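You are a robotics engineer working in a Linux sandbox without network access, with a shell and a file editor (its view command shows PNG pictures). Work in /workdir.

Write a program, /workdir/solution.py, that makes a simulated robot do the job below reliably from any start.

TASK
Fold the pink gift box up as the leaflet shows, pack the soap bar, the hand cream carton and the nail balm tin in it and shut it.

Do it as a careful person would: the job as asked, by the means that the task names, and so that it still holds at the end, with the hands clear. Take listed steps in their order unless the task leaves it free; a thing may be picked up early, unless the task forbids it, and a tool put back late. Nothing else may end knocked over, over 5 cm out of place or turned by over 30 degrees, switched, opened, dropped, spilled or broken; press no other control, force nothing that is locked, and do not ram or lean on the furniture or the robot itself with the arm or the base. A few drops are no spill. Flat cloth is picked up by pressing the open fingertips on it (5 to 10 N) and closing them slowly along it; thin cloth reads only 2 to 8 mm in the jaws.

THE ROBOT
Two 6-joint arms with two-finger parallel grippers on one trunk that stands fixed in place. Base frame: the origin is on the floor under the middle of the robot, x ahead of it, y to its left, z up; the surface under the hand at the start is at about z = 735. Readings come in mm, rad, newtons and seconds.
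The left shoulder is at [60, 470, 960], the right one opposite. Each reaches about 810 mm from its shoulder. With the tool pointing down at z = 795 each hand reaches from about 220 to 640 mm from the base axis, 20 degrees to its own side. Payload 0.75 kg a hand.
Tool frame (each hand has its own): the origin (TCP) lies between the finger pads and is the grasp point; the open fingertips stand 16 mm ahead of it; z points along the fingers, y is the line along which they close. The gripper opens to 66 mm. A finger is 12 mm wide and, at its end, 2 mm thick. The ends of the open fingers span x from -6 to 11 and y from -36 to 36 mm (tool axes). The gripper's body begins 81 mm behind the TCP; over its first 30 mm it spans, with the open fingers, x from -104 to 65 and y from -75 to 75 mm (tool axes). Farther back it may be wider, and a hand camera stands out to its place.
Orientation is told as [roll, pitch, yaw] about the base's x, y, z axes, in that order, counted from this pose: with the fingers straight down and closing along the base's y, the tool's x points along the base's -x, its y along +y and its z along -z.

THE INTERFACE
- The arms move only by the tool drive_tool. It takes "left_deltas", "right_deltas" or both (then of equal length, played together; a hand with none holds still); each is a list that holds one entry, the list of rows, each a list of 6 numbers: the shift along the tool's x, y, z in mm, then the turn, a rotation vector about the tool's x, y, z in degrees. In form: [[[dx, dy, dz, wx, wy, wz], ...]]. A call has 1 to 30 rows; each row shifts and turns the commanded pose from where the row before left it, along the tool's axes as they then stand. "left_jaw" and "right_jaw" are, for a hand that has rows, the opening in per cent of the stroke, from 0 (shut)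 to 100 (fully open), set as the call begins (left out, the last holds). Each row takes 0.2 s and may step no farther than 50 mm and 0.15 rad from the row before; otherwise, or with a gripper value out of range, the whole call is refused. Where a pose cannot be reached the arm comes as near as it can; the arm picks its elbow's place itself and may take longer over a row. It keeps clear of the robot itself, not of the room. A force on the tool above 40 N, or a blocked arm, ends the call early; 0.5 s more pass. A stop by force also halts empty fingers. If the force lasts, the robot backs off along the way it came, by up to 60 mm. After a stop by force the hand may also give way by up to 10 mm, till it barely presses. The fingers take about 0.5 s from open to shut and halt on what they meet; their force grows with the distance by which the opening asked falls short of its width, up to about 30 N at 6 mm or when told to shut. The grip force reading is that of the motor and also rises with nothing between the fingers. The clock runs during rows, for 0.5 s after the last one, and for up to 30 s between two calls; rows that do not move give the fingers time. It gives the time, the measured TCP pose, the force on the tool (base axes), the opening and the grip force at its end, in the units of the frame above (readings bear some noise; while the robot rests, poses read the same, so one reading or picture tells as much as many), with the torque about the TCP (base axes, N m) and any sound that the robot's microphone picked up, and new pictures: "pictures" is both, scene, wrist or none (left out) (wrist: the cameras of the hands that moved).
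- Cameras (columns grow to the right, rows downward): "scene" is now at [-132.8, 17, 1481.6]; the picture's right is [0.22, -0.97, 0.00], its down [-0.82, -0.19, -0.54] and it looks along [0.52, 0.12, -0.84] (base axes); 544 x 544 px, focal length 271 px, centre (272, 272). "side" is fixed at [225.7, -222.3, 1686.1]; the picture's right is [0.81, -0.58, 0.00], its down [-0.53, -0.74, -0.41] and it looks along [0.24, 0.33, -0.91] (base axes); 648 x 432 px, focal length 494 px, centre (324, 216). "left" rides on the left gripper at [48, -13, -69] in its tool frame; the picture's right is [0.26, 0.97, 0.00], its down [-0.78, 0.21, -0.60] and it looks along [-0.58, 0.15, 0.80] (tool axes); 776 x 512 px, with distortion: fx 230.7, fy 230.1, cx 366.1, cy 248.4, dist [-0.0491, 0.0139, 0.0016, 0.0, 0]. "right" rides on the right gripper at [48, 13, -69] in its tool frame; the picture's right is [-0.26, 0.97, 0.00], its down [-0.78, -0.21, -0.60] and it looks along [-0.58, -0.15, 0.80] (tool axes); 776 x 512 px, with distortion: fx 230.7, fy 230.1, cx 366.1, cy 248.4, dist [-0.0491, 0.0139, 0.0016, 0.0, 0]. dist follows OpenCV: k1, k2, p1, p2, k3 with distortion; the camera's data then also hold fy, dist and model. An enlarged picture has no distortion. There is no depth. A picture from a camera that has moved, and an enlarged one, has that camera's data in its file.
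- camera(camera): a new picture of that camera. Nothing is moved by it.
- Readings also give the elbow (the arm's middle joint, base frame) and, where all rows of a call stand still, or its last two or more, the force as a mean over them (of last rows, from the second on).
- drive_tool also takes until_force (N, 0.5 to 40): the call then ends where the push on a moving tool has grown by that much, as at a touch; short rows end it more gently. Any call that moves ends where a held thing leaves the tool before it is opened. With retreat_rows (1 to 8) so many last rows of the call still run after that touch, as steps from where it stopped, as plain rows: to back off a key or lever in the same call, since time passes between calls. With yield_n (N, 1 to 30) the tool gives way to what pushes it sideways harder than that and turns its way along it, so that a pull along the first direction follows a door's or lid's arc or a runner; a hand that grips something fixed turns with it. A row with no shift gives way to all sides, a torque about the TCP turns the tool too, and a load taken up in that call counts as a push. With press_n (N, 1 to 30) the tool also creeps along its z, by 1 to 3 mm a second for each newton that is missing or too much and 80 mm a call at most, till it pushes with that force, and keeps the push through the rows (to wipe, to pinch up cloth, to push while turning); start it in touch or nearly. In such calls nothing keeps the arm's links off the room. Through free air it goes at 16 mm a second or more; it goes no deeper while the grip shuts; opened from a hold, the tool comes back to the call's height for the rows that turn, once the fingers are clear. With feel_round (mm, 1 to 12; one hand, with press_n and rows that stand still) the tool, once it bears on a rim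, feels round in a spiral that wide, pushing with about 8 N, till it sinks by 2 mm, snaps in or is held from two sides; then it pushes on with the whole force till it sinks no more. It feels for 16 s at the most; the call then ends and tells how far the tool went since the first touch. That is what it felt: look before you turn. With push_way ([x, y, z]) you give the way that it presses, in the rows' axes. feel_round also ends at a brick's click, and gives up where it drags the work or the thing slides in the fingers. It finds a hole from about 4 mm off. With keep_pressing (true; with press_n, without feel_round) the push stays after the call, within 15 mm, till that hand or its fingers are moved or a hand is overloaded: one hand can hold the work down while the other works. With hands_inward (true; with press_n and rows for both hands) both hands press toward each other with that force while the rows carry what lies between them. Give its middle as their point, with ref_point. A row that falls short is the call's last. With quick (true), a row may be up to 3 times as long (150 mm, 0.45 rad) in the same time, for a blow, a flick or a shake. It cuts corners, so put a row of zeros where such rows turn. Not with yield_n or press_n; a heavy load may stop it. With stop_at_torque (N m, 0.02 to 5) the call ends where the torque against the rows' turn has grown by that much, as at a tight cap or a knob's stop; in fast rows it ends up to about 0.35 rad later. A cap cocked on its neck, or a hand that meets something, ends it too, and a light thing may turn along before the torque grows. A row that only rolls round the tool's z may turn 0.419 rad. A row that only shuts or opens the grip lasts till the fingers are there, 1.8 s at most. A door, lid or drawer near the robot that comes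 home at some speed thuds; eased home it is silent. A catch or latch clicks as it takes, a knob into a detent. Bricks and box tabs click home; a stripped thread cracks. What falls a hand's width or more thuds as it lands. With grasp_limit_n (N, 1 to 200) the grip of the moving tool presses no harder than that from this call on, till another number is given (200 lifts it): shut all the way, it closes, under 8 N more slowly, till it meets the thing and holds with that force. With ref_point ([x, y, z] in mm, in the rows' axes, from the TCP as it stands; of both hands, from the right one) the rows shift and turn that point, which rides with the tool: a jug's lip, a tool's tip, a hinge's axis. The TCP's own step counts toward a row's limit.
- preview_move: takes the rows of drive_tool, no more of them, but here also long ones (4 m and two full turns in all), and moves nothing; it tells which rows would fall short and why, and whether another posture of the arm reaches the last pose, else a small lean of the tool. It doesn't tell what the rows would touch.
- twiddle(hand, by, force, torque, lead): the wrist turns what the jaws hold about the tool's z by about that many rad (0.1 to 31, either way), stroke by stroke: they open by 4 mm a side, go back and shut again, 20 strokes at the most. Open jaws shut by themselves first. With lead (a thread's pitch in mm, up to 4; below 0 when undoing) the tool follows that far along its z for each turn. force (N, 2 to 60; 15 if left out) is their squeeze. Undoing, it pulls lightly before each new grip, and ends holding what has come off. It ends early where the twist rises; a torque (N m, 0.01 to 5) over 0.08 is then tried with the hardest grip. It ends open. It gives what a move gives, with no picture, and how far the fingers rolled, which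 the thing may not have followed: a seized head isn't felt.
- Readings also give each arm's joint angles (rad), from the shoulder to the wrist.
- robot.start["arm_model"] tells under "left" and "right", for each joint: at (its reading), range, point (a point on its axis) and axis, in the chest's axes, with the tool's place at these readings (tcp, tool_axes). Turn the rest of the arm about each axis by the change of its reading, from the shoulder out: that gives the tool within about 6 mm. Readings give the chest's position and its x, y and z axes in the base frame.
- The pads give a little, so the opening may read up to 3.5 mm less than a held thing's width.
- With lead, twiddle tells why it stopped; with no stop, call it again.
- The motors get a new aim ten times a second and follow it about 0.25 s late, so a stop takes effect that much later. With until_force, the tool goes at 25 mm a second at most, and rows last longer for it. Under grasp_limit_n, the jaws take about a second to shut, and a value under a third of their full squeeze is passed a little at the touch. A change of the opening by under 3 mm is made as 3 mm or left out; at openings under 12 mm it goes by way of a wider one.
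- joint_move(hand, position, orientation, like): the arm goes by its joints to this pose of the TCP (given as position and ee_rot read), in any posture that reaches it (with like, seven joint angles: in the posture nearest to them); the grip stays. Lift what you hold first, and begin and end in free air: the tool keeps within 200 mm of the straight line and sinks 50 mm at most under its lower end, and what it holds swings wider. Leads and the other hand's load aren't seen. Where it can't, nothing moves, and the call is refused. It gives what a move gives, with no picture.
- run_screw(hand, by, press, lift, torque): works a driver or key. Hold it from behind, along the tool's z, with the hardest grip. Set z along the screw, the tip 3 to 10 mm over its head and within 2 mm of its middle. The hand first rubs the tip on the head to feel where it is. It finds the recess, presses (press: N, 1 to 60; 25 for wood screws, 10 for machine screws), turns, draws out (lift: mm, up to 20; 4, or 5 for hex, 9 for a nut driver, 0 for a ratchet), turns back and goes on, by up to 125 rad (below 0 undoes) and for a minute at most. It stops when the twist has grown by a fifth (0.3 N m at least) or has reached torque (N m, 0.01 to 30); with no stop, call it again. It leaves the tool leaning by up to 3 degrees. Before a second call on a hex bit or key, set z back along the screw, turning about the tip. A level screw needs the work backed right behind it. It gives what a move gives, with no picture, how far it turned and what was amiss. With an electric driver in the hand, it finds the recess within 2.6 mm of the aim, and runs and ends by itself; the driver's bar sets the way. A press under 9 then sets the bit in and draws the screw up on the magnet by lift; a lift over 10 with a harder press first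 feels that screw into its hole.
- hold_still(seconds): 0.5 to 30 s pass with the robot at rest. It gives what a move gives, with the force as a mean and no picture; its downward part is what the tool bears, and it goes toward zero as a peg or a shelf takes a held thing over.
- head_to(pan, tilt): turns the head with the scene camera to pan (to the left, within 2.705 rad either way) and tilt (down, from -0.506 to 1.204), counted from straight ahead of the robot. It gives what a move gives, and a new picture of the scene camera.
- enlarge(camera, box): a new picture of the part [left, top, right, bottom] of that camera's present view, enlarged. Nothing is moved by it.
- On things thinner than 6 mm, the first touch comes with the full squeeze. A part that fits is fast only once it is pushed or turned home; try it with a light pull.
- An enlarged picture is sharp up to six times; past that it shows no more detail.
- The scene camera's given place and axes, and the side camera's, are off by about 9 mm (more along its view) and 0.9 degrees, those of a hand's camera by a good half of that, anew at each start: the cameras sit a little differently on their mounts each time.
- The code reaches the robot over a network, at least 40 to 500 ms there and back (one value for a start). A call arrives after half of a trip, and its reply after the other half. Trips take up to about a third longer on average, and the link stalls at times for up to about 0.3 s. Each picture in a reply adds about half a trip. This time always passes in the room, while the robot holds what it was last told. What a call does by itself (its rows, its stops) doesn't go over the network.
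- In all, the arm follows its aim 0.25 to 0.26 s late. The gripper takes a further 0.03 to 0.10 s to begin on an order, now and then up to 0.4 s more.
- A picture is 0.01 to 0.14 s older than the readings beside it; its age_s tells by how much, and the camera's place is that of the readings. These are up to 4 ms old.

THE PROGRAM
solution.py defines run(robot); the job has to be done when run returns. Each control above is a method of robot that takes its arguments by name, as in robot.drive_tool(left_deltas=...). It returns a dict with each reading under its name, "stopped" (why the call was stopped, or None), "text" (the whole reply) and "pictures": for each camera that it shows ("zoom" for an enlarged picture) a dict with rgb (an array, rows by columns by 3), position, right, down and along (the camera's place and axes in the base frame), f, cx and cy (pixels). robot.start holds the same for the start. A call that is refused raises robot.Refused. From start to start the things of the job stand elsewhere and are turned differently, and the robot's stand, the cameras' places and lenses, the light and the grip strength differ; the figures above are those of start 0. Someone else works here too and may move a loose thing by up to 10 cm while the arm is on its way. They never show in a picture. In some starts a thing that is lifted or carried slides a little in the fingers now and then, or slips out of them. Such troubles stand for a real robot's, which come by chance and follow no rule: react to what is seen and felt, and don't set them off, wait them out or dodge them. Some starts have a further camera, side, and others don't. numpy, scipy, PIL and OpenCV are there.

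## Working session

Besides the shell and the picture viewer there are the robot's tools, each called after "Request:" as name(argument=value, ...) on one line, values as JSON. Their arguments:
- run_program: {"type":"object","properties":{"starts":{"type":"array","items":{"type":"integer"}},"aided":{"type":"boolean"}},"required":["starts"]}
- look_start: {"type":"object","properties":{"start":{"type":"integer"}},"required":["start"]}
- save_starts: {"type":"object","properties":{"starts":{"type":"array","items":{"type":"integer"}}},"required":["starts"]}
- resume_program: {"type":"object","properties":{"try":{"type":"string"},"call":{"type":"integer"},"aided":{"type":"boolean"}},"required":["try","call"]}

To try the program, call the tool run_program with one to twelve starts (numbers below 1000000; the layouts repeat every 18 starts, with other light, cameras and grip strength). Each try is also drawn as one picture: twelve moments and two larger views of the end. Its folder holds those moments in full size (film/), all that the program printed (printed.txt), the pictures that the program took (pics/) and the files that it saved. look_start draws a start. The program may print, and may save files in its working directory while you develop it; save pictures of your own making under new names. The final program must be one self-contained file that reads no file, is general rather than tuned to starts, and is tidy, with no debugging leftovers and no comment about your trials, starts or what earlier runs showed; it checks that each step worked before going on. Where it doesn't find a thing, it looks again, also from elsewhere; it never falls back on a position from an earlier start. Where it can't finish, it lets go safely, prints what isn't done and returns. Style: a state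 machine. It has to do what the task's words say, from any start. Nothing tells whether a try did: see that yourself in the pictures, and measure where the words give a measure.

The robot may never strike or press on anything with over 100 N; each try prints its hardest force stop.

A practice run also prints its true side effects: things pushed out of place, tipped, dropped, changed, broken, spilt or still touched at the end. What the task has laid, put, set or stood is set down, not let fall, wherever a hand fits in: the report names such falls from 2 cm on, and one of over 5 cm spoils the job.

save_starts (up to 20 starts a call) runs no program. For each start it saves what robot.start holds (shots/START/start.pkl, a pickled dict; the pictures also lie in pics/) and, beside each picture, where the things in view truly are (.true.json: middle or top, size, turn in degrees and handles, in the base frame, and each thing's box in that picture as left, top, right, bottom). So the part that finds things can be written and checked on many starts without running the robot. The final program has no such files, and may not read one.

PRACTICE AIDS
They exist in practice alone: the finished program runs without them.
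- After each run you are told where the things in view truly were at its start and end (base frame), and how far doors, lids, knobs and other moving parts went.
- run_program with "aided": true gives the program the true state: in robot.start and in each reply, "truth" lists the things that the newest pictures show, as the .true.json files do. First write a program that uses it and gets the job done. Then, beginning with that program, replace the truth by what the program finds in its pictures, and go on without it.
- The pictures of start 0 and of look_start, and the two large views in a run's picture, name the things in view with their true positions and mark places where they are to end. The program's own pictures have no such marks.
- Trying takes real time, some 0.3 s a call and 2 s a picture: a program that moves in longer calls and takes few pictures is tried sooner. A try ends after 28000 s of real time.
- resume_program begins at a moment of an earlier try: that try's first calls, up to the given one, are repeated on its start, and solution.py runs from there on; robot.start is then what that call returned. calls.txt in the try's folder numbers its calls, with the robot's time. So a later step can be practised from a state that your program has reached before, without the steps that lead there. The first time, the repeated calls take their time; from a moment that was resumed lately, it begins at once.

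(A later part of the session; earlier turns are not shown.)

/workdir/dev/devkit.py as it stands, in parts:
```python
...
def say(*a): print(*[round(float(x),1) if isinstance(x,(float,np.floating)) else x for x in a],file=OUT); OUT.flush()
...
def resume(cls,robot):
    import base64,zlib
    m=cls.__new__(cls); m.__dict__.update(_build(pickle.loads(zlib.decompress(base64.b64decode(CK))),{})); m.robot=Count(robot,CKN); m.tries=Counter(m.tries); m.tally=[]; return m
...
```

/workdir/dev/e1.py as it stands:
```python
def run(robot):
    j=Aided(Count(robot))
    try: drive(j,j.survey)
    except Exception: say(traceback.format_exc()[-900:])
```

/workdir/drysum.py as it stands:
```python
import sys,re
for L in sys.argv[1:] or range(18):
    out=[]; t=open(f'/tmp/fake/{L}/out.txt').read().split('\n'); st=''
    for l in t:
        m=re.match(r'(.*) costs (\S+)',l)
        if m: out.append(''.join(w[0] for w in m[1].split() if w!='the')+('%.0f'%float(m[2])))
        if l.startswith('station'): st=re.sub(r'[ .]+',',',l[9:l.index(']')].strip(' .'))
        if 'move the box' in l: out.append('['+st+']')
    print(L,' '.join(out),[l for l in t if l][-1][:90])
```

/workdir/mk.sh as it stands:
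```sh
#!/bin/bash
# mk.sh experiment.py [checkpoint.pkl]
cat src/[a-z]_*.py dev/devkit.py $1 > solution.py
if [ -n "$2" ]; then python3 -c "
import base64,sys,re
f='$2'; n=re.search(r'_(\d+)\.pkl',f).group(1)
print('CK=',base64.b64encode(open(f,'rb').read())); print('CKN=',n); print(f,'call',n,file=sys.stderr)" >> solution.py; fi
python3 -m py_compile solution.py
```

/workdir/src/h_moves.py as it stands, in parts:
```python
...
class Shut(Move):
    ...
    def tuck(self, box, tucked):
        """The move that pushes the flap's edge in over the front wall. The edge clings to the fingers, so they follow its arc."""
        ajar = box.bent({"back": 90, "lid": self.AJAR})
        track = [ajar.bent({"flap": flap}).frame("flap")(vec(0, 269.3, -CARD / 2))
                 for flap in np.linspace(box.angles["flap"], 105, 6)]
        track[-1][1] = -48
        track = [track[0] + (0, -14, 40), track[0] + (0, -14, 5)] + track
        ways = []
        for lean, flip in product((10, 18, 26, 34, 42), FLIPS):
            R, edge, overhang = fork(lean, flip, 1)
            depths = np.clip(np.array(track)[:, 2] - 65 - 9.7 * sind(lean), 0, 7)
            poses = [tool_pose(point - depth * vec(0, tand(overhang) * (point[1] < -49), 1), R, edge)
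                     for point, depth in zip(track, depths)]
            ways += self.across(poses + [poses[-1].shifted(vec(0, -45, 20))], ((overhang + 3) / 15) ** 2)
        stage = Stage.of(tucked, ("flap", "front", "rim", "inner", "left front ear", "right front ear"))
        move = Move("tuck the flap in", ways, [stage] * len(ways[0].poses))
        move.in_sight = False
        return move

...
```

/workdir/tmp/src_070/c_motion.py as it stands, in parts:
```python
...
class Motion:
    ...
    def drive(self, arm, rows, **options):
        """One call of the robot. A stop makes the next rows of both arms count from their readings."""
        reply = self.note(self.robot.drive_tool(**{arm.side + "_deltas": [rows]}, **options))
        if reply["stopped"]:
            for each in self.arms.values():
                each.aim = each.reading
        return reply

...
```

```bash
cd /workdir; python3 drysum.py | awk '{print $1, $(NF-2), $(NF-1), $NF}' | tr '\n' ';'; sed -i 's/np.linspace(box.angles\["flap"\], 105, 6)/np.linspace(min(90, box.angles["flap"]), 105, 6)/' src/h_moves.py; cat > dev/e7.py <<'EOF'
def run(robot):
    j=resume(Aided,robot)
    try: drive(j,j.shut_lid)
    except Exception: say(traceback.format_exc()[-900:])
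EOF
./mk.sh dev/e7.py runs/070_start73/ck_shut_lid_1046.pkl
```

```text
0 450 1138.2 22.8;1 464 1200.4 26.1;2 464 1179.2 25.8;3 457 1154.8 25.2;4 478 1231.4 28.9;5 457 1173.6 25.7;6 464 1175.2 19.5;7 464 1174.8 39.2;8 479 1212.4 31.9;9 464 1176.0 15.9;10 443 1124.4 16.1;11 464 1188.2 27.8;12 485 1237.0 34.9;13 486 1233.8 32.3;14 471 1211.2 25.4;15 471 1198.4 52.9;16 465 1172.4 46.3;17 457 1142.2 29.2;runs/070_start73/ck_shut_lid_1046.pkl call 1046
```

```bash
cd /workdir; ./mk.sh dev/e1.py
```

```text
(no output)
```

Request:
run_program(starts=[81,82,83,84,85,86,87,88,89,91,95,97], aided=true)

```text
start 81: the program ran to its end; ended at 1310 s after 649 calls; force stops 0; side effects: none; picture: runs/071_start81/film.png
truly, at the start (base frame, mm): pink gift box middle [354.0, 65.0, 736.0], turned -58.0 degrees; soap bar middle [428.0, -264.0, 749.0], turned -79.0 degrees; pink gift box inside top [355.0, 66.0, 737.0], turned -58.0 degrees; hand cream carton middle [480.0, -347.0, 749.0], turned 3.0 degrees; nail balm tin middle [518.0, -256.0, 748.0], turned -85.0 degrees; pink gift box front wall middle [281.0, 20.0, 736.0], turned to -0.0 degrees (shut 90.0, open 0.0); pink gift box wall top middle [257.0, 4.0, 736.0], turned to -0.0 degrees (shut 90.0, open 0.0); pink gift box inner wall middle [234.0, -10.0, 736.0], turned to -0.0 degrees (shut 90.0, open 0.0); pink gift box right front ear middle [340.0, -76.0, 736.0], turned to -0.0 degrees (shut 90.0, open 0.0); pink gift box right side middle [414.0, -30.0, 736.0], turned to -0.0 degrees (shut 90.0, open 0.0); pink gift box left front ear middle [221.0, 114.0, 736.0], turned to -0.0 degrees (shut 90.0, open 0.0); pink gift box left side middle [294.0, 160.0, 736.0], turned to -0.0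 degrees (shut 90.0, open 0.0); pink gift box back wall middle [427.0, 111.0, 736.0], turned to -0.0 degrees (shut 90.0, open 0.0); pink gift box right back ear middle [485.0, 16.0, 736.0], turned to 0.0 degrees (shut 90.0, open 0.0); gift goods tray middle [476.0, -296.0, 739.0], turned -85.0 degrees; pink gift box left back ear middle [367.0, 205.0, 736.0], turned to 0.0 degrees (shut 90.0, open 0.0)
truly, at the end (base frame, mm): pink gift box middle [342.0, 85.0, 769.0], turned -44.0 degrees; soap bar middle [428.0, -264.0, 749.0], turned -79.0 degrees; pink gift box inside top [343.0, 86.0, 770.0], turned -44.0 degrees; hand cream carton middle [480.0, -347.0, 749.0], turned 3.0 degrees; nail balm tin middle [518.0, -256.0, 748.0], turned -85.0 degrees; pink gift box left lid wing middle [388.0, 265.0, 752.0], turned to 58.4 degrees (shut 90.0, open 0.0); gift goods tray middle [476.0, -296.0, 739.0], turned -85.0 degrees; pink gift box left side middle [291.0, 155.0, 791.0], turned to 90.0 degrees (shut 90.0, open 0.0); pink gift box left back ear middle [345.0, 171.0, 758.0], turned to 86.6 degrees (shut 90.0, open 0.0); pink gift box lid flap middle [507.0, 253.0, 736.0], turned to 0.5 degrees (shut 90.0, open 0.0); pink gift box left front ear middle [279.0, 101.0, 823.0], turned to 89.6 degrees (shut 90.0, open 0.0); pink gift box lid middle [452.0, 197.0, 736.0], turned to -0.0 degrees (shut 90.0, open 0.0); pink gift box wall top middle [329.0, 72.0, 845.0], turned to 87.8 degrees (shut 90.0, open 0.0); pink gift box back wall middle [395.0, 139.0, 736.0], turned to 34.2 degrees (shut 90.0, open 0.0); pink gift box inner wall middle [321.0, 63.0, 822.0], turned to 91.4 degrees (shut 90.0, open 0.0); pink gift box front wall middle [318.0, 60.0, 825.0], turned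 to 89.5 degrees (shut 90.0, open 0.0)
truly, parts that move: pink gift box front wall turns from 90 (shut) to 0 (open) degrees: -0 at the start, -0 to 90.5 on the way, 89.5 at the end; pink gift box wall top turns from 90 (shut) to 0 (open) degrees: -0 at the start, -0.2 to 102.5 on the way, 87.8 at the end; pink gift box inner wall turns from 90 (shut) to 0 (open) degrees: -0 at the start, -0 to 105.6 on the way, 91.4 at the end; pink gift box right front ear turns from 90 (shut) to 0 (open) degrees: -0 at the start, -27.4 to 147.3 on the way, 89.6 at the end; pink gift box right side turns from 90 (shut) to 0 (open) degrees: -0 at the start, -0 to 148.8 on the way, 89.1 at the end; pink gift box left front ear turns from 90 (shut) to 0 (open) degrees: -0 at the start, -27.7 to 148.5 on the way, 89.6 at the end; pink gift box left side turns from 90 (shut) to 0 (open) degrees: -0 at the start, -0 to 150 on the way, 90 at the end; pink gift box back wall turns from 90 (shut) to 0 (open) degrees: -0 at the start, -4.9 to 84.7 on the way, 34.2 at the end

start 82: the program ran to its end; ended at 1777 s after 901 calls; force stops 0; side effects: none; picture: runs/071_start82/film.png
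truly, at the start (base frame, mm): pink gift box middle [360.0, -26.0, 736.0], turned -50.0 degrees; soap bar middle [662.0, -126.0, 749.0], turned 165.0 degrees; pink gift box inside top [361.0, -26.0, 737.0], turned -50.0 degrees; hand cream carton middle [564.0, -137.0, 749.0], turned -113.0 degrees; nail balm tin middle [630.0, -210.0, 748.0], turned 159.0 degrees; pink gift box left back ear middle [354.0, 114.0, 736.0], turned to 0.0 degrees (shut 90.0, open 0.0); pink gift box left side middle [288.0, 60.0, 736.0], turned to -0.0 degrees (shut 90.0, open 0.0); pink gift box left lid wing middle [426.0, 161.0, 736.0], turned to 0.0 degrees (shut 90.0, open 0.0); pink gift box back wall middle [426.0, 28.0, 736.0], turned to -0.0 degrees (shut 90.0, open 0.0); pink gift box right front ear middle [364.0, -167.0, 736.0], turned to -0.0 degrees (shut 90.0, open 0.0); pink gift box left front ear middle [222.0, 4.0, 736.0], turned to -0.0 degrees (shut 90.0, open 0.0); pink gift box lid middle [489.0, 81.0, 736.0], turned to -0.0 degrees (shut 90.0, open 0.0); pink gift box right side middle [431.0, -113.0, 736.0], turned to -0.0 degrees (shut 90.0, open 0.0); pink gift box front wall middle [294.0, -81.0, 736.0], turned to -0.0 degrees (shut 90.0, open 0.0); pink gift box wall top middle [272.0, -99.0, 736.0], turned to -0.0 degrees (shut 90.0, open 0.0); pink gift box inner wall middle [250.0, -117.0, 736.0], turned to -0.0 degrees (shut 90.0, open 0.0)
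truly, at the end (base frame, mm): pink gift box middle [330.0, 10.0, 736.0], turned -44.0 degrees; soap bar middle [302.0, 42.0, 747.0], turned 134.0 degrees; pink gift box inside top [331.0, 11.0, 737.0], turned -44.0 degrees; hand cream carton middle [339.0, 3.0, 747.0], turned -135.0 degrees; nail balm tin middle [365.0, -23.0, 746.0], turned 98.0 degrees; pink gift box left back ear middle [329.0, 92.0, 762.0], turned to 89.5 degrees (shut 90.0, open 0.0); pink gift box left lid wing middle [275.0, 68.0, 768.0], turned to 97.2 degrees (shut 90.0, open 0.0); pink gift box right front ear middle [331.0, -70.0, 762.0], turned to 89.6 degrees (shut 90.0, open 0.0); pink gift box left side middle [269.0, 70.0, 762.0], turned to 89.7 degrees (shut 90.0, open 0.0); pink gift box back wall middle [372.0, 54.0, 762.0], turned to 87.8 degrees (shut 90.0, open 0.0); pink gift box wall top middle [290.0, -31.0, 788.0], turned to 88.1 degrees (shut 90.0, open 0.0); pink gift box right side middle [392.0, -50.0, 762.0], turned to 90.3 degrees (shut 90.0, open 0.0); pink gift box right lid wing middle [390.0, -44.0, 768.0], turned to 94.4 degrees (shut 90.0, open 0.0)
truly, parts that move: pink gift box left back ear turns from 90 (shut) to 0 (open) degrees: 0 at the start, -11.1 to 147.5 on the way, 89.5 at the end; pink gift box left side turns from 90 (shut) to 0 (open) degrees: -0 at the start, -0 to 145.7 on the way, 89.7 at the end; pink gift box left lid wing turns from 90 (shut) to 0 (open) degrees: 0 at the start, 0 to 163.1 on the way, 97.2 at the end; pink gift box back wall turns from 90 (shut) to 0 (open) degrees: -0 at the start, -2.6 to 90.5 on the way, 87.8 at the end; pink gift box right front ear turns from 90 (shut) to 0 (open) degrees: -0 at the start, -10.7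 to 147.2 on the way, 89.6 at the end; pink gift box left front ear turns from 90 (shut) to 0 (open) degrees: -0 at the start, -11 to 147.9 on the way, 89.6 at the end; pink gift box lid turns from 90 (shut) to 0 (open) degrees: -0 at the start, -0.4 to 93.4 on the way, 93.4 at the end; pink gift box right side turns from 90 (shut) to 0 (open) degrees: -0 at the start, -0 to 146 on the way, 90.3 at the end

start 83: the program ran to its end; ended at 2472 s after 1260 calls; force stops 0; side effects: none; picture: runs/071_start83/film.png
truly, at the start (base frame, mm): pink gift box middle [337.0, 142.0, 736.0], turned -26.0 degrees; soap bar middle [591.0, -142.0, 749.0], turned 114.0 degrees; pink gift box inside top [338.0, 144.0, 737.0], turned -26.0 degrees; hand cream carton middle [521.0, -73.0, 749.0], turned -164.0 degrees; nail balm tin middle [506.0, -171.0, 748.0], turned 108.0 degrees; pink gift box right side middle [438.0, 94.0, 736.0], turned to -0.0 degrees (shut 90.0, open 0.0); pink gift box back wall middle [374.0, 220.0, 736.0], turned to -0.0 degrees (shut 90.0, open 0.0); pink gift box right back ear middle [475.0, 170.0, 736.0], turned to 0.0 degrees (shut 90.0, open 0.0); pink gift box front wall middle [300.0, 65.0, 736.0], turned to -0.0 degrees (shut 90.0, open 0.0); pink gift box right front ear middle [400.0, 16.0, 736.0], turned to -0.0 degrees (shut 90.0, open 0.0); pink gift box wall top middle [287.0, 40.0, 736.0], turned to -0.0 degrees (shut 90.0, open 0.0); pink gift box lid middle [410.0, 293.0, 736.0], turned to -0.0 degrees (shut 90.0, open 0.0); pink gift box right lid wing middle [503.0, 252.0, 736.0], turned to 0.0 degrees (shut 90.0, open 0.0); pink gift box left side middle [236.0, 191.0, 736.0], turned to -0.0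 degrees (shut 90.0, open 0.0); pink gift box left back ear middle [274.0, 268.0, 736.0], turned to 0.0 degrees (shut 90.0, open 0.0); pink gift box inner wall middle [275.0, 15.0, 736.0], turned to -0.0 degrees (shut 90.0, open 0.0)
truly, at the end (base frame, mm): pink gift box middle [317.0, 13.0, 736.0], turned -26.0 degrees; soap bar middle [354.0, -6.0, 747.0], turned -26.0 degrees; pink gift box inside top [318.0, 14.0, 737.0], turned -26.0 degrees; hand cream carton middle [312.0, 24.0, 747.0], turned 63.0 degrees; nail balm tin middle [271.0, 36.0, 746.0], turned -39.0 degrees; gift box leaflet middle [655.0, 396.0, 868.0], turned -45.0 degrees; pink gift box left back ear middle [290.0, 90.0, 761.0], turned to 89.5 degrees (shut 90.0, open 0.0); pink gift box right front ear middle [344.0, -64.0, 762.0], turned to 89.6 degrees (shut 90.0, open 0.0); pink gift box back wall middle [344.0, 67.0, 762.0], turned to 87.7 degrees (shut 90.0, open 0.0); pink gift box wall top middle [292.0, -39.0, 788.0], turned to 87.6 degrees (shut 90.0, open 0.0); pink gift box front wall middle [291.0, -41.0, 762.0], turned to 89.5 degrees (shut 90.0, open 0.0); pink gift box left lid wing middle [246.0, 50.0, 768.0], turned to 97.3 degrees (shut 90.0, open 0.0); gift goods tray middle [537.0, -122.0, 739.0], turned 108.0 degrees; pink gift box inner wall middle [294.0, -37.0, 763.0], turned to 91.6 degrees (shut 90.0, open 0.0); pink gift box lid flap middle [295.0, -34.0, 765.0], turned to 87.2 degrees (shut 90.0, open 0.0); pink gift box left side middle [240.0, 50.0, 762.0], turned to 90.6 degrees (shut 90.0, open 0.0)
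truly, parts that move: pink gift box right side turns from 90 (shut) to 0 (open) degrees: -0 at the start, -0 to 147.7 on the way, 89.5 at the end; pink gift box back wall turns from 90 (shut) to 0 (open) degrees: -0 at the start, -1.5 to 90.5 on the way, 87.7 at the end; pink gift box right back ear turns from 90 (shut) to 0 (open) degrees: 0 at the start, -16.2 to 148.2 on the way, 89.5 at the end; pink gift box front wall turns from 90 (shut) to 0 (open) degrees: -0 at the start, -2.1 to 89.9 on the way, 89.5 at the end; pink gift box right front ear turns from 90 (shut) to 0 (open) degrees: -0 at the start, -16.1 to 147.4 on the way, 89.6 at the end; pink gift box wall top turns from 90 (shut) to 0 (open) degrees: -0 at the start, -0.2 to 99.6 on the way, 87.6 at the end; pink gift box lid turns from 90 (shut) to 0 (open) degrees: -0 at the start, -0.2 to 92.7 on the way, 92.6 at the end; pink gift box right lid wing turns from 90 (shut) to 0 (open) degrees: 0 at the start, 0 to 163.5 on the way, 97.7 at the end

start 84: the program ran to its end; ended at 2182 s after 1092 calls; force stops 0; side effects: none; picture: runs/071_start84/film.png
truly, at the start (base frame, mm): pink gift box middle [261.0, 170.0, 736.0], turned -49.0 degrees; soap bar middle [578.0, 22.0, 749.0], turned -160.0 degrees; pink gift box inside top [262.0, 171.0, 737.0], turned -49.0 degrees; hand cream carton middle [503.0, -43.0, 749.0], turned -78.0 degrees; nail balm tin middle [599.0, -66.0, 748.0], turned -166.0 degrees; pink gift box lid middle [387.0, 281.0, 736.0], turned to -0.0 degrees (shut 90.0, open 0.0); pink gift box right lid wing middle [457.0, 206.0, 736.0], turned to 0.0 degrees (shut 90.0, open 0.0); pink gift box back wall middle [326.0, 227.0, 736.0], turned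 to -0.0 degrees (shut 90.0, open 0.0); pink gift box lid flap middle [446.0, 332.0, 736.0], turned to -0.0 degrees (shut 90.0, open 0.0); pink gift box right back ear middle [399.0, 142.0, 736.0], turned to 0.0 degrees (shut 90.0, open 0.0); pink gift box left lid wing middle [323.0, 359.0, 736.0], turned to 0.0 degrees (shut 90.0, open 0.0); pink gift box left back ear middle [252.0, 310.0, 736.0], turned to 0.0 degrees (shut 90.0, open 0.0); pink gift box right side middle [335.0, 86.0, 736.0], turned to -0.0 degrees (shut 90.0, open 0.0); gift box leaflet middle [613.0, 417.0, 868.0], turned -52.0 degrees; pink gift box left side middle [187.0, 254.0, 736.0], turned to -0.0 degrees (shut 90.0, open 0.0); pink gift box front wall middle [197.0, 114.0, 736.0], turned to -0.0 degrees (shut 90.0, open 0.0)
truly, at the end (base frame, mm): pink gift box middle [320.0, 145.0, 736.0], turned -42.0 degrees; soap bar middle [301.0, 181.0, 747.0], turned -46.0 degrees; pink gift box inside top [320.0, 146.0, 737.0], turned -42.0 degrees; hand cream carton middle [326.0, 137.0, 747.0], turned -133.0 degrees; nail balm tin middle [357.0, 111.0, 746.0], turned -90.0 degrees; pink gift box left back ear middle [315.0, 226.0, 762.0], turned to 89.5 degrees (shut 90.0, open 0.0); pink gift box left lid wing middle [261.0, 201.0, 768.0], turned to 93.9 degrees (shut 90.0, open 0.0); pink gift box left side middle [256.0, 202.0, 762.0], turned to 89.8 degrees (shut 90.0, open 0.0); gift box leaflet middle [613.0, 417.0, 868.0], turned -52.0 degrees; pink gift box back wall middle [360.0, 190.0, 762.0], turned to 87.7 degrees (shut 90.0, open 0.0); pink gift box lid middle [323.0, 149.0, 788.0], turned to 92.6 degrees (shut 90.0, open 0.0); pink gift box right back ear middle [402.0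, 148.0, 762.0], turned to 89.5 degrees (shut 90.0, open 0.0); pink gift box wall top middle [281.0, 102.0, 788.0], turned to 92.1 degrees (shut 90.0, open 0.0); pink gift box lid flap middle [285.0, 107.0, 765.0], turned to 87.3 degrees (shut 90.0, open 0.0); pink gift box inner wall middle [283.0, 104.0, 762.0], turned to 87.1 degrees (shut 90.0, open 0.0); pink gift box front wall middle [280.0, 100.0, 762.0], turned to 89.5 degrees (shut 90.0, open 0.0)
truly, parts that move: pink gift box lid turns from 90 (shut) to 0 (open) degrees: -0 at the start, -0.4 to 92.7 on the way, 92.6 at the end; pink gift box right lid wing turns from 90 (shut) to 0 (open) degrees: 0 at the start, 0 to 162.2 on the way, 96.6 at the end; pink gift box back wall turns from 90 (shut) to 0 (open) degrees: -0 at the start, -2.9 to 90.5 on the way, 87.7 at the end; pink gift box lid flap turns from 90 (shut) to 0 (open) degrees: -0 at the start, -0 to 117 on the way, 87.3 at the end; pink gift box right back ear turns from 90 (shut) to 0 (open) degrees: 0 at the start, -11.9 to 147.7 on the way, 89.5 at the end; pink gift box left lid wing turns from 90 (shut) to 0 (open) degrees: 0 at the start, 0 to 157.7 on the way, 93.9 at the end; pink gift box left back ear turns from 90 (shut) to 0 (open) degrees: 0 at the start, -27.7 to 147.4 on the way, 89.5 at the end; pink gift box right side turns from 90 (shut) to 0 (open) degrees: -0 at the start, -0 to 146.5 on the way, 89.5 at the end

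start 85: the program ran to its end; ended at 1215 s after 575 calls; force stops 0; side effects: none; picture: runs/071_start85/film.png
truly, at the start (base frame, mm): pink gift box middle [274.0, 149.0, 736.0], turned -81.0 degrees; soap bar middle [547.0, -80.0, 750.0], turned 82.0 degrees; pink gift box inside top [275.0, 149.0, 737.0], turned -81.0 degrees; hand cream carton middle [526.0, 16.0, 751.0], turned 164.0 degrees; nail balm tin middle [460.0, -58.0, 749.0], turned 76.0 degrees; pink gift box right side middle [293.0, 38.0, 736.0], turned to 0.0 degrees (shut 90.0, open 0.0); pink gift box right back ear middle [376.0, 53.0, 736.0], turned to -0.0 degrees (shut 90.0, open 0.0); pink gift box right front ear middle [207.0, 25.0, 736.0], turned to 0.0 degrees (shut 90.0, open 0.0); gift goods tray middle [513.0, -34.0, 741.0], turned 76.0 degrees; pink gift box back wall middle [359.0, 163.0, 736.0], turned to -0.0 degrees (shut 90.0, open 0.0); pink gift box right lid wing middle [460.0, 77.0, 736.0], turned to -0.1 degrees (shut 90.0, open 0.0); pink gift box lid middle [440.0, 177.0, 736.0], turned to 0.0 degrees (shut 90.0, open 0.0); pink gift box front wall middle [190.0, 135.0, 736.0], turned to 0.0 degrees (shut 90.0, open 0.0); pink gift box left back ear middle [340.0, 273.0, 736.0], turned to -0.0 degrees (shut 90.0, open 0.0); pink gift box left side middle [256.0, 260.0, 736.0], turned to -0.0 degrees (shut 90.0, open 0.0); pink gift box wall top middle [162.0, 130.0, 736.0], turned to 0.0 degrees (shut 90.0, open 0.0)
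truly, at the end (base frame, mm): pink gift box middle [338.0, 175.0, 736.0], turned -75.0 degrees; soap bar middle [549.0, -80.0, 749.0], turned 81.0 degrees; pink gift box inside top [339.0, 175.0, 737.0], turned -75.0 degrees; hand cream carton middle [527.0, 16.0, 749.0], turned 163.0 degrees; nail balm tin middle [461.0, -57.0, 748.0], turned 75.0 degrees; pink gift box left side middle [315.0, 260.0, 762.0], turned to 85.6 degrees (shut 90.0, open 0.0); pink gift box left back ear middle [378.0, 248.0, 764.0], turned to 88.2 degrees (shut 90.0, open 0.0); pink gift box left front ear middle [266.0, 217.0, 764.0], turned to 87.6 degrees (shut 90.0, open 0.0); pink gift box left lid wing middle [477.0, 317.0, 736.0], turned to 0.3 degrees (shut 90.0, open 0.0); gift box leaflet middle [611.0, 423.0, 868.0], turned -39.0 degrees; pink gift box inner wall middle [259.0, 154.0, 790.0], turned to 4.1 degrees (shut 90.0, open 0.0); pink gift box back wall middle [420.0, 197.0, 736.0], turned to -0.1 degrees (shut 90.0, open 0.0); pink gift box wall top middle [241.0, 149.0, 769.0], turned to 91.5 degrees (shut 90.0, open 0.0); pink gift box front wall middle [260.0, 154.0, 752.0], turned to 36.5 degrees (shut 90.0, open 0.0); pink gift box lid middle [500.0, 218.0, 736.0], turned to -0.0 degrees (shut 90.0, open 0.0); pink gift box right back ear middle [409.0, 132.0, 763.0], turned to 87.6 degrees (shut 90.0, open 0.0)
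truly, parts that move: pink gift box right side turns from 90 (shut) to 0 (open) degrees: 0 at the start, 0 to 145.5 on the way, 86.7 at the end; pink gift box right back ear turns from 90 (shut) to 0 (open) degrees: -0 at the start, -16.7 to 148.3 on the way, 87.6 at the end; pink gift box right front ear turns from 90 (shut) to 0 (open) degrees: 0 at the start, -20.4 to 150.4 on the way, 86.6 at the end; pink gift box back wall turns from 90 (shut) to 0 (open) degrees: -0 at the start, -5.4 to 3.3 on the way, -0.1 at the end; pink gift box right lid wing turns from 90 (shut) to 0 (open) degrees: -0.1 at the start, -0.9 to 0.2 on the way, 0.2 at the end; pink gift box lid turns from 90 (shut) to 0 (open) degrees: 0 at the start, -0.1 to 5.4 on the way, -0 at the end; pink gift box front wall turns from 90 (shut) to 0 (open) degrees: 0 at the start, -1.4 to 90.7 on the way, 36.5 at the end; pink gift box left back ear turns from 90 (shut) to 0 (open) degrees: -0 at the start, -10 to 148.5 on the way, 88.2 at the end

start 86: the program ran to its end; ended at 1935 s after 927 calls; force stops 0; side effects: none; picture: runs/071_start86/film.png
truly, at the start (base frame, mm): pink gift box middle [280.0, -9.0, 736.0], turned -104.0 degrees; soap bar middle [442.0, -280.0, 749.0], turned 176.0 degrees; pink gift box inside top [281.0, -9.0, 737.0], turned -104.0 degrees; hand cream carton middle [348.0, -310.0, 749.0], turned -102.0 degrees; nail balm tin middle [427.0, -369.0, 748.0], turned 170.0 degrees; pink gift box back wall middle [363.0, -29.0, 736.0], turned to -0.0 degrees (shut 90.0, open 0.0); pink gift box right side middle [253.0, -117.0, 736.0], turned to -0.0 degrees (shut 90.0, open 0.0); pink gift box front wall middle [197.0, 12.0, 736.0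], turned to -0.0 degrees (shut 90.0, open 0.0); pink gift box right back ear middle [336.0, -137.0, 736.0], turned to 0.0 degrees (shut 90.0, open 0.0); pink gift box wall top middle [169.0, 19.0, 736.0], turned to -0.0 degrees (shut 90.0, open 0.0); pink gift box right front ear middle [169.0, -96.0, 736.0], turned to -0.0 degrees (shut 90.0, open 0.0); pink gift box left side middle [307.0, 100.0, 736.0], turned to -0.0 degrees (shut 90.0, open 0.0); pink gift box inner wall middle [142.0, 25.0, 736.0], turned to -0.0 degrees (shut 90.0, open 0.0); pink gift box left back ear middle [389.0, 80.0, 736.0], turned to 0.0 degrees (shut 90.0, open 0.0); pink gift box lid middle [443.0, -49.0, 736.0], turned to -0.0 degrees (shut 90.0, open 0.0); pink gift box left front ear middle [223.0, 121.0, 736.0], turned to -0.0 degrees (shut 90.0, open 0.0)
truly, at the end (base frame, mm): pink gift box middle [311.0, -16.0, 736.0], turned -139.0 degrees; soap bar middle [283.0, -44.0, 747.0], turned -140.0 degrees; pink gift box inside top [311.0, -17.0, 737.0], turned -139.0 degrees; hand cream carton middle [321.0, -15.0, 747.0], turned 129.0 degrees; nail balm tin middle [352.0, 13.0, 746.0], turned -168.0 degrees; gift goods tray middle [401.0, -318.0, 739.0], turned 170.0 degrees; pink gift box right back ear middle [304.0, -98.0, 762.0], turned to 89.5 degrees (shut 90.0, open 0.0); pink gift box right lid wing middle [252.0, -70.0, 769.0], turned to 97.9 degrees (shut 90.0, open 0.0); pink gift box right side middle [245.0, -73.0, 762.0], turned to 89.4 degrees (shut 90.0, open 0.0); pink gift box left front ear middle [316.0, 64.0, 762.0], turned to 89.6 degrees (shut 90.0, open 0.0); pink gift box back wall middle [350.0, -62.0, 762.0], turned to 87.7 degrees (shut 90.0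, open 0.0)
truly, parts that move: pink gift box back wall turns from 90 (shut) to 0 (open) degrees: -0 at the start, -4.3 to 90.5 on the way, 87.7 at the end; pink gift box right side turns from 90 (shut) to 0 (open) degrees: -0 at the start, -0 to 150.7 on the way, 89.4 at the end; pink gift box front wall turns from 90 (shut) to 0 (open) degrees: -0 at the start, -0 to 90.2 on the way, 89.5 at the end; pink gift box right back ear turns from 90 (shut) to 0 (open) degrees: 0 at the start, -30.8 to 148.4 on the way, 89.5 at the end; pink gift box wall top turns from 90 (shut) to 0 (open) degrees: -0 at the start, -0 to 101.3 on the way, 88 at the end; pink gift box right front ear turns from 90 (shut) to 0 (open) degrees: -0 at the start, -30.9 to 147.8 on the way, 89.6 at the end; pink gift box left side turns from 90 (shut) to 0 (open) degrees: -0 at the start, -0 to 150.3 on the way, 89.4 at the end; pink gift box inner wall turns from 90 (shut) to 0 (open) degrees: -0 at the start, -0 to 103 on the way, 91.2 at the end

start 87: the program ran to its end; ended at 2495 s after 1153 calls; force stops 0; side effects: none; picture: runs/071_start87/film.png
truly, at the start (base frame, mm): pink gift box middle [360.0, 236.0, 736.0], turned -55.0 degrees; soap bar middle [477.0, -120.0, 749.0], turned -26.0 degrees; pink gift box inside top [361.0, 237.0, 737.0], turned -55.0 degrees; hand cream carton middle [575.0, -129.0, 749.0], turned 56.0 degrees; nail balm tin middle [524.0, -44.0, 748.0], turned -32.0 degrees; pink gift box right side middle [424.0, 144.0, 736.0], turned to -0.0 degrees (shut 90.0, open 0.0); pink gift box front wall middle [289.0, 187.0, 736.0], turned to -0.0 degrees (shut 90.0, open 0.0); pink gift box right front ear middle [353.0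, 95.0, 736.0], turned to -0.0 degrees (shut 90.0, open 0.0); pink gift box wall top middle [266.0, 171.0, 736.0], turned to -0.0 degrees (shut 90.0, open 0.0); pink gift box back wall middle [430.0, 285.0, 736.0], turned to -0.0 degrees (shut 90.0, open 0.0); pink gift box right back ear middle [493.0, 194.0, 736.0], turned to 0.0 degrees (shut 90.0, open 0.0); pink gift box inner wall middle [243.0, 155.0, 736.0], turned to -0.0 degrees (shut 90.0, open 0.0); pink gift box left side middle [295.0, 328.0, 736.0], turned to -0.0 degrees (shut 90.0, open 0.0); pink gift box left front ear middle [225.0, 278.0, 736.0], turned to -0.0 degrees (shut 90.0, open 0.0); pink gift box lid middle [497.0, 333.0, 736.0], turned to -0.0 degrees (shut 90.0, open 0.0); pink gift box right lid wing middle [558.0, 251.0, 736.0], turned to 0.0 degrees (shut 90.0, open 0.0)
truly, at the end (base frame, mm): pink gift box middle [365.0, 170.0, 736.0], turned -44.0 degrees; soap bar middle [340.0, 198.0, 747.0], turned -45.0 degrees; pink gift box inside top [366.0, 171.0, 737.0], turned -44.0 degrees; hand cream carton middle [379.0, 164.0, 747.0], turned 46.0 degrees; nail balm tin middle [405.0, 134.0, 746.0], turned 59.0 degrees; pink gift box left back ear middle [363.0, 252.0, 762.0], turned to 89.5 degrees (shut 90.0, open 0.0); pink gift box left lid wing middle [309.0, 229.0, 768.0], turned to 94.6 degrees (shut 90.0, open 0.0); pink gift box left side middle [303.0, 231.0, 762.0], turned to 89.7 degrees (shut 90.0, open 0.0); pink gift box back wall middle [407.0, 214.0, 762.0], turned to 87.7 degrees (shut 90.0, open 0.0); pink gift box lid middle [369.0, 174.0, 788.0], turned to 92.6 degrees (shut 90.0, open 0.0); pink gift box left front ear middle [284.0, 169.0, 762.0], turned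 to 89.6 degrees (shut 90.0, open 0.0); pink gift box wall top middle [325.0, 129.0, 788.0], turned to 87.8 degrees (shut 90.0, open 0.0); pink gift box right back ear middle [447.0, 171.0, 762.0], turned to 89.5 degrees (shut 90.0, open 0.0); pink gift box lid flap middle [329.0, 134.0, 765.0], turned to 87.3 degrees (shut 90.0, open 0.0); pink gift box inner wall middle [327.0, 131.0, 763.0], turned to 91.4 degrees (shut 90.0, open 0.0); pink gift box front wall middle [323.0, 128.0, 762.0], turned to 89.5 degrees (shut 90.0, open 0.0)
truly, parts that move: pink gift box right side turns from 90 (shut) to 0 (open) degrees: -0 at the start, -0 to 146.8 on the way, 89.4 at the end; pink gift box front wall turns from 90 (shut) to 0 (open) degrees: -0 at the start, -1.3 to 90 on the way, 89.5 at the end; pink gift box right front ear turns from 90 (shut) to 0 (open) degrees: -0 at the start, -12.7 to 146.9 on the way, 89.6 at the end; pink gift box wall top turns from 90 (shut) to 0 (open) degrees: -0 at the start, -0.2 to 100.2 on the way, 87.8 at the end; pink gift box back wall turns from 90 (shut) to 0 (open) degrees: -0 at the start, -1.4 to 90.5 on the way, 87.7 at the end; pink gift box right back ear turns from 90 (shut) to 0 (open) degrees: 0 at the start, -12.8 to 147.6 on the way, 89.5 at the end; pink gift box inner wall turns from 90 (shut) to 0 (open) degrees: -0 at the start, -0 to 97.8 on the way, 91.4 at the end; pink gift box left side turns from 90 (shut) to 0 (open) degrees: -0 at the start, -0 to 147.4 on the way, 89.7 at the end

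start 88: the program ran to its end; ended at 1146 s after 537 calls; force stops 2, the hardest at 46 N; side effects: none; picture: runs/071_start88/film.png
truly, at the start (base frame, mm): pink gift box middle [316.0, 256.0, 736.0], turned -66.0 degrees; soap bar middle [522.0, 39.0, 749.0], turned -71.0 degrees; pink gift box inside top [317.0, 256.0, 737.0], turned -66.0 degrees; hand cream carton middle [585.0, -36.0, 749.0], turned 11.0 degrees; nail balm tin middle [609.0, 59.0, 748.0], turned -77.0 degrees; pink gift box left lid wing middle [432.0, 418.0, 736.0], turned to 0.0 degrees (shut 90.0, open 0.0); pink gift box lid middle [470.0, 323.0, 736.0], turned to -0.0 degrees (shut 90.0, open 0.0); pink gift box back wall middle [394.0, 290.0, 736.0], turned to -0.0 degrees (shut 90.0, open 0.0); pink gift box left back ear middle [349.0, 392.0, 736.0], turned to 0.0 degrees (shut 90.0, open 0.0); pink gift box lid flap middle [541.0, 354.0, 736.0], turned to -0.0 degrees (shut 90.0, open 0.0); gift box leaflet middle [601.0, 528.0, 868.0], turned -40.0 degrees; pink gift box left side middle [271.0, 358.0, 736.0], turned to -0.0 degrees (shut 90.0, open 0.0); pink gift box right lid wing middle [513.0, 231.0, 736.0], turned to 0.0 degrees (shut 90.0, open 0.0); pink gift box right back ear middle [439.0, 188.0, 736.0], turned to 0.0 degrees (shut 90.0, open 0.0); pink gift box right side middle [361.0, 153.0, 736.0], turned to -0.0 degrees (shut 90.0, open 0.0); pink gift box front wall middle [237.0, 221.0, 736.0], turned to -0.0 degrees (shut 90.0, open 0.0)
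truly, at the end (base frame, mm): pink gift box middle [327.0, 73.0, 736.0], turned -12.0 degrees; soap bar middle [522.0, 39.0, 749.0], turned -71.0 degrees; pink gift box inside top [328.0, 75.0, 737.0], turned -12.0 degrees; hand cream carton middle [585.0, -36.0, 749.0], turned 11.0 degrees; nail balm tin middle [609.0, 59.0, 748.0], turned -77.0 degrees; pink gift box lid flap middle [377.0, 314.0, 736.0], turned to 0.0 degrees (shut 90.0, open 0.0); pink gift box left lid wing middle [263.0, 262.0, 736.0], turned to 0.3 degrees (shut 90.0, open 0.0); pink gift box lid middle [362.0, 238.0, 736.0], turned to 0.0 degrees (shut 90.0, open 0.0); gift box leaflet middle [601.0, 528.0, 868.0], turned -40.0 degrees; pink gift box right lid wing middle [462.0, 220.0, 736.0], turned to 0.3 degrees (shut 90.0, open 0.0); pink gift box left back ear middle [282.0, 143.0, 762.0], turned to 87.5 degrees (shut 90.0, open 0.0); pink gift box back wall middle [345.0, 157.0, 736.0], turned to -0.0 degrees (shut 90.0, open 0.0); pink gift box right back ear middle [397.0, 119.0, 763.0], turned to 87.7 degrees (shut 90.0, open 0.0); pink gift box left side middle [243.0, 91.0, 762.0], turned to 89.0 degrees (shut 90.0, open 0.0); pink gift box right side middle [413.0, 56.0, 762.0], turned to 87.7 degrees (shut 90.0, open 0.0)
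truly, parts that move: pink gift box left lid wing turns from 90 (shut) to 0 (open) degrees: 0 at the start, 0 to 0.3 on the way, 0.3 at the end; pink gift box lid turns from 90 (shut) to 0 (open) degrees: -0 at the start, -0.1 to 0.2 on the way, 0 at the end; pink gift box back wall turns from 90 (shut) to 0 (open) degrees: -0 at the start, -1.3 to 3.2 on the way, -0 at the end; pink gift box left back ear turns from 90 (shut) to 0 (open) degrees: 0 at the start, -24.9 to 148.1 on the way, 87.5 at the end; pink gift box lid flap turns from 90 (shut) to 0 (open) degrees: -0 at the start, -0 to -0 on the way, 0 at the end; pink gift box left side turns from 90 (shut) to 0 (open) degrees: -0 at the start, -0 to 148.5 on the way, 89 at the end; pink gift box right lid wing turns from 90 (shut) to 0 (open) degrees: 0 at the start, 0 to 0.3 on the way, 0.3 at the end; pink gift box right back ear turns from 90 (shut) to 0 (open) degrees: 0 at the start, -13.1 to 148.1 on the way, 87.7 at the end

start 89: the program ran to its end; ended at 2311 s after 978 calls; force stops 0; side effects: none; picture: runs/071_start89/film.png
truly, at the start (base frame, mm): pink gift box middle [334.0, 167.0, 736.0], turned -51.0 degrees; soap bar middle [587.0, -135.0, 749.0], turned 80.0 degrees; pink gift box inside top [335.0, 168.0, 737.0], turned -51.0 degrees; hand cream carton middle [569.0, -38.0, 749.0], turned 162.0 degrees; nail balm tin middle [501.0, -110.0, 748.0], turned 74.0 degrees; pink gift box front wall middle [268.0, 113.0, 736.0], turned to -0.0 degrees (shut 90.0, open 0.0); gift goods tray middle [554.0, -88.0, 739.0], turned 74.0 degrees; pink gift box right front ear middle [337.0, 26.0, 736.0], turned to -0.0 degrees (shut 90.0, open 0.0); pink gift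 box wall top middle [246.0, 95.0, 736.0], turned to -0.0 degrees (shut 90.0, open 0.0); pink gift box right side middle [405.0, 80.0, 736.0], turned to -0.0 degrees (shut 90.0, open 0.0); pink gift box back wall middle [401.0, 221.0, 736.0], turned to -0.0 degrees (shut 90.0, open 0.0); pink gift box inner wall middle [224.0, 78.0, 736.0], turned to -0.0 degrees (shut 90.0, open 0.0); pink gift box left side middle [264.0, 254.0, 736.0], turned to -0.0 degrees (shut 90.0, open 0.0); pink gift box left front ear middle [197.0, 199.0, 736.0], turned to -0.0 degrees (shut 90.0, open 0.0); pink gift box right back ear middle [471.0, 133.0, 736.0], turned to 0.0 degrees (shut 90.0, open 0.0); pink gift box left back ear middle [330.0, 307.0, 736.0], turned to 0.0 degrees (shut 90.0, open 0.0)
truly, at the end (base frame, mm): pink gift box middle [340.0, 143.0, 736.0], turned -44.0 degrees; soap bar middle [314.0, 169.0, 747.0], turned 136.0 degrees; pink gift box inside top [341.0, 144.0, 737.0], turned -44.0 degrees; hand cream carton middle [358.0, 142.0, 747.0], turned 47.0 degrees; nail balm tin middle [378.0, 106.0, 746.0], turned 171.0 degrees; pink gift box left back ear middle [338.0, 225.0, 762.0], turned to 89.5 degrees (shut 90.0, open 0.0); pink gift box left lid wing middle [283.0, 201.0, 769.0], turned to 94.2 degrees (shut 90.0, open 0.0); pink gift box left side middle [278.0, 203.0, 762.0], turned to 89.9 degrees (shut 90.0, open 0.0); pink gift box back wall middle [382.0, 187.0, 762.0], turned to 87.7 degrees (shut 90.0, open 0.0); gift box leaflet middle [622.0, 390.0, 868.0], turned -51.0 degrees; pink gift box lid middle [344.0, 147.0, 788.0], turned to 92.4 degrees (shut 90.0, open 0.0); pink gift box left front ear middle [259.0, 141.0, 762.0], turned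 to 89.6 degrees (shut 90.0, open 0.0); pink gift box right back ear middle [421.0, 144.0, 762.0], turned to 89.5 degrees (shut 90.0, open 0.0); pink gift box wall top middle [300.0, 102.0, 788.0], turned to 89.0 degrees (shut 90.0, open 0.0); pink gift box lid flap middle [304.0, 106.0, 766.0], turned to 87.4 degrees (shut 90.0, open 0.0); pink gift box inner wall middle [302.0, 104.0, 762.0], turned to 90.2 degrees (shut 90.0, open 0.0)
truly, parts that move: pink gift box front wall turns from 90 (shut) to 0 (open) degrees: -0 at the start, -0 to 89.8 on the way, 89.5 at the end; pink gift box right front ear turns from 90 (shut) to 0 (open) degrees: -0 at the start, -12.6 to 147.7 on the way, 89.6 at the end; pink gift box wall top turns from 90 (shut) to 0 (open) degrees: -0 at the start, -0.2 to 99.4 on the way, 89 at the end; pink gift box right side turns from 90 (shut) to 0 (open) degrees: -0 at the start, -0 to 147.1 on the way, 90.1 at the end; pink gift box back wall turns from 90 (shut) to 0 (open) degrees: -0 at the start, -1.5 to 90.5 on the way, 87.7 at the end; pink gift box inner wall turns from 90 (shut) to 0 (open) degrees: -0 at the start, -0 to 106.9 on the way, 90.2 at the end; pink gift box left side turns from 90 (shut) to 0 (open) degrees: -0 at the start, -0 to 148.5 on the way, 89.9 at the end; pink gift box left front ear turns from 90 (shut) to 0 (open) degrees: -0 at the start, -26.5 to 148.2 on the way, 89.6 at the end

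start 91: the program ran to its end; ended at 2118 s after 1239 calls; force stops 0; side effects: none; picture: runs/071_start91/film.png
truly, at the start (base frame, mm): pink gift box middle [359.0, 99.0, 736.0], turned -65.0 degrees; soap bar middle [534.0, -245.0, 749.0], turned -14.0 degrees; pink gift box inside top [360.0, 100.0, 737.0], turned -65.0 degrees; hand cream carton middle [632.0, -233.0, 749.0], turned 68.0 degrees; nail balm tin middle [565.0, -161.0, 748.0], turned -20.0 degrees; pink gift box front wall middle [281.0, 63.0, 736.0], turned to -0.0 degrees (shut 90.0, open 0.0); pink gift box wall top middle [256.0, 51.0, 736.0], turned to -0.0 degrees (shut 90.0, open 0.0); gift goods tray middle [583.0, -215.0, 739.0], turned -20.0 degrees; pink gift box left side middle [312.0, 201.0, 736.0], turned to -0.0 degrees (shut 90.0, open 0.0); pink gift box back wall middle [437.0, 135.0, 736.0], turned to -0.0 degrees (shut 90.0, open 0.0); pink gift box inner wall middle [230.0, 39.0, 736.0], turned to -0.0 degrees (shut 90.0, open 0.0); pink gift box left front ear middle [234.0, 164.0, 736.0], turned to -0.0 degrees (shut 90.0, open 0.0); pink gift box right side middle [406.0, -3.0, 736.0], turned to -0.0 degrees (shut 90.0, open 0.0); pink gift box right front ear middle [328.0, -39.0, 736.0], turned to -0.0 degrees (shut 90.0, open 0.0); pink gift box left back ear middle [389.0, 236.0, 736.0], turned to 0.0 degrees (shut 90.0, open 0.0); pink gift box right back ear middle [483.0, 33.0, 736.0], turned to 0.0 degrees (shut 90.0, open 0.0)
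truly, at the end (base frame, mm): pink gift box middle [377.0, 131.0, 736.0], turned -45.0 degrees; soap bar middle [352.0, 158.0, 747.0], turned 136.0 degrees; pink gift box inside top [378.0, 131.0, 737.0], turned -45.0 degrees; hand cream carton middle [388.0, 124.0, 747.0], turned 45.0 degrees; nail balm tin middle [415.0, 95.0, 746.0], turned 80.0 degrees; pink gift box left lid wing middle [325.0, 192.0, 809.0], turned to 95.2 degrees (shut 90.0, open 0.0); pink gift box left back ear middle [376.0, 213.0, 762.0], turned to 89.3 degrees (shut 90.0, open 0.0); pink gift box left side middle [316.0, 191.0, 762.0], turned to 89.6 degrees (shut 90.0, open 0.0); pink gift box lid middle [392.0, 146.0, 822.0], turned to 58.5 degrees (shut 90.0, open 0.0); pink gift box lid flap middle [351.0, 104.0, 873.0], turned to -11.0 degrees (shut 90.0, open 0.0); pink gift box back wall middle [421.0, 175.0, 762.0], turned to 83.4 degrees (shut 90.0, open 0.0); pink gift box left front ear middle [296.0, 130.0, 762.0], turned to 89.6 degrees (shut 90.0, open 0.0); pink gift box wall top middle [336.0, 90.0, 788.0], turned to 89.8 degrees (shut 90.0, open 0.0); pink gift box right back ear middle [459.0, 130.0, 762.0], turned to 89.3 degrees (shut 90.0, open 0.0); pink gift box inner wall middle [338.0, 92.0, 762.0], turned to 89.4 degrees (shut 90.0, open 0.0); pink gift box front wall middle [335.0, 88.0, 762.0], turned to 89.5 degrees (shut 90.0, open 0.0)
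truly, parts that move: pink gift box front wall turns from 90 (shut) to 0 (open) degrees: -0 at the start, -0.3 to 90.5 on the way, 89.5 at the end; pink gift box wall top turns from 90 (shut) to 0 (open) degrees: -0 at the start, -0.2 to 102.8 on the way, 89.8 at the end; pink gift box left side turns from 90 (shut) to 0 (open) degrees: -0 at the start, -0 to 148.7 on the way, 89.6 at the end; pink gift box back wall turns from 90 (shut) to 0 (open) degrees: -0 at the start, -1.2 to 90.5 on the way, 83.4 at the end; pink gift box inner wall turns from 90 (shut) to 0 (open) degrees: -0 at the start, -0 to 106.8 on the way, 89.4 at the end; pink gift box left front ear turns from 90 (shut) to 0 (open) degrees: -0 at the start, -27.3 to 148.7 on the way, 89.6 at the end; pink gift box right side turns from 90 (shut) to 0 (open) degrees: -0 at the start, -0 to 148.8 on the way, 89.9 at the end; pink gift box right front ear turns from 90 (shut) to 0 (open) degrees: -0 at the start, -18.5 to 148.2 on the way, 89.6 at the end

start 95: the program ran to its end; ended at 1815 s after 870 calls; force stops 0; side effects: none; picture: runs/071_start95/film.png
truly, at the start (base frame, mm): pink gift box middle [344.0, 34.0, 736.0], turned -71.0 degrees; soap bar middle [568.0, -235.0, 749.0], turned 152.0 degrees; pink gift box inside top [345.0, 34.0, 737.0], turned -71.0 degrees; hand cream carton middle [470.0, -223.0, 749.0], turned -126.0 degrees; nail balm tin middle [517.0, -309.0, 748.0], turned 146.0 degrees; pink gift box left side middle [307.0, 140.0, 736.0], turned to -0.0 degrees (shut 90.0, open 0.0); pink gift box back wall middle [425.0, 62.0, 736.0], turned to -0.0 degrees (shut 90.0, open 0.0); pink gift box left back ear middle [387.0, 167.0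, 736.0], turned to 0.0 degrees (shut 90.0, open 0.0); pink gift box front wall middle [263.0, 6.0, 736.0], turned to -0.0 degrees (shut 90.0, open 0.0); pink gift box left front ear middle [225.0, 111.0, 736.0], turned to -0.0 degrees (shut 90.0, open 0.0); pink gift box wall top middle [236.0, -4.0, 736.0], turned to -0.0 degrees (shut 90.0, open 0.0); pink gift box right side middle [380.0, -72.0, 736.0], turned to -0.0 degrees (shut 90.0, open 0.0); pink gift box inner wall middle [209.0, -13.0, 736.0], turned to -0.0 degrees (shut 90.0, open 0.0); pink gift box lid middle [502.0, 89.0, 736.0], turned to -0.0 degrees (shut 90.0, open 0.0); pink gift box left lid wing middle [472.0, 186.0, 736.0], turned to 0.0 degrees (shut 90.0, open 0.0); pink gift box right back ear middle [460.0, -44.0, 736.0], turned to 0.0 degrees (shut 90.0, open 0.0)
truly, at the end (base frame, mm): pink gift box middle [340.0, 46.0, 736.0], turned -43.0 degrees; soap bar middle [310.0, 74.0, 747.0], turned -43.0 degrees; pink gift box inside top [340.0, 47.0, 737.0], turned -43.0 degrees; hand cream carton middle [353.0, 38.0, 747.0], turned -134.0 degrees; nail balm tin middle [379.0, 9.0, 746.0], turned 169.0 degrees; gift goods tray middle [513.0, -252.0, 739.0], turned 146.0 degrees; pink gift box left back ear middle [336.0, 127.0, 762.0], turned to 89.5 degrees (shut 90.0, open 0.0); pink gift box left lid wing middle [282.0, 103.0, 768.0], turned to 93.1 degrees (shut 90.0, open 0.0); pink gift box left side middle [277.0, 104.0, 762.0], turned to 90.2 degrees (shut 90.0, open 0.0); pink gift box back wall middle [381.0, 90.0, 762.0], turned to 87.7 degrees (shut 90.0, open 0.0); pink gift box lid middle [343.0, 50.0, 788.0], turned to 92.7 degrees (shut 90.0, open 0.0)
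truly, parts that move: pink gift box left side turns from 90 (shut) to 0 (open) degrees: -0 at the start, -0 to 149.5 on the way, 90.2 at the end; pink gift box back wall turns from 90 (shut) to 0 (open) degrees: -0 at the start, -4 to 90.5 on the way, 87.7 at the end; pink gift box left back ear turns from 90 (shut) to 0 (open) degrees: 0 at the start, -27.7 to 147.3 on the way, 89.5 at the end; pink gift box front wall turns from 90 (shut) to 0 (open) degrees: -0 at the start, -0 to 90.6 on the way, 89.5 at the end; pink gift box left front ear turns from 90 (shut) to 0 (open) degrees: -0 at the start, -27.7 to 148.5 on the way, 89.6 at the end; pink gift box wall top turns from 90 (shut) to 0 (open) degrees: -0 at the start, -0 to 102.9 on the way, 87.7 at the end; pink gift box right side turns from 90 (shut) to 0 (open) degrees: -0 at the start, -0 to 147.3 on the way, 90.4 at the end; pink gift box inner wall turns from 90 (shut) to 0 (open) degrees: -0 at the start, -0 to 106.6 on the way, 91.5 at the end

start 97: the program ran to its end; ended at 2158 s after 1105 calls; force stops 0; side effects: none; picture: runs/071_start97/film.png
truly, at the start (base frame, mm): pink gift box middle [329.0, 217.0, 736.0], turned -31.0 degrees; soap bar middle [606.0, 38.0, 749.0], turned 174.0 degrees; pink gift box inside top [330.0, 218.0, 737.0], turned -31.0 degrees; hand cream carton middle [510.0, 13.0, 749.0], turned -104.0 degrees; nail balm tin middle [587.0, -50.0, 748.0], turned 168.0 degrees; pink gift box back wall middle [373.0, 291.0, 736.0], turned to -0.0 degrees (shut 90.0, open 0.0); pink gift box lid middle [415.0, 362.0, 736.0], turned to -0.0 degrees (shut 90.0, open 0.0); pink gift box right front ear middle [381.0, 86.0, 736.0], turned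 to -0.0 degrees (shut 90.0, open 0.0); pink gift box right back ear middle [469.0, 234.0, 736.0], turned to 0.0 degrees (shut 90.0, open 0.0); pink gift box left back ear middle [276.0, 347.0, 736.0], turned to 0.0 degrees (shut 90.0, open 0.0); pink gift box right side middle [426.0, 160.0, 736.0], turned to -0.0 degrees (shut 90.0, open 0.0); pink gift box inner wall middle [257.0, 95.0, 736.0], turned to -0.0 degrees (shut 90.0, open 0.0); pink gift box right lid wing middle [504.0, 313.0, 736.0], turned to 0.0 degrees (shut 90.0, open 0.0); pink gift box left side middle [233.0, 275.0, 736.0], turned to -0.0 degrees (shut 90.0, open 0.0); pink gift box left lid wing middle [329.0, 416.0, 736.0], turned to 0.0 degrees (shut 90.0, open 0.0); pink gift box wall top middle [271.0, 119.0, 736.0], turned to -0.0 degrees (shut 90.0, open 0.0)
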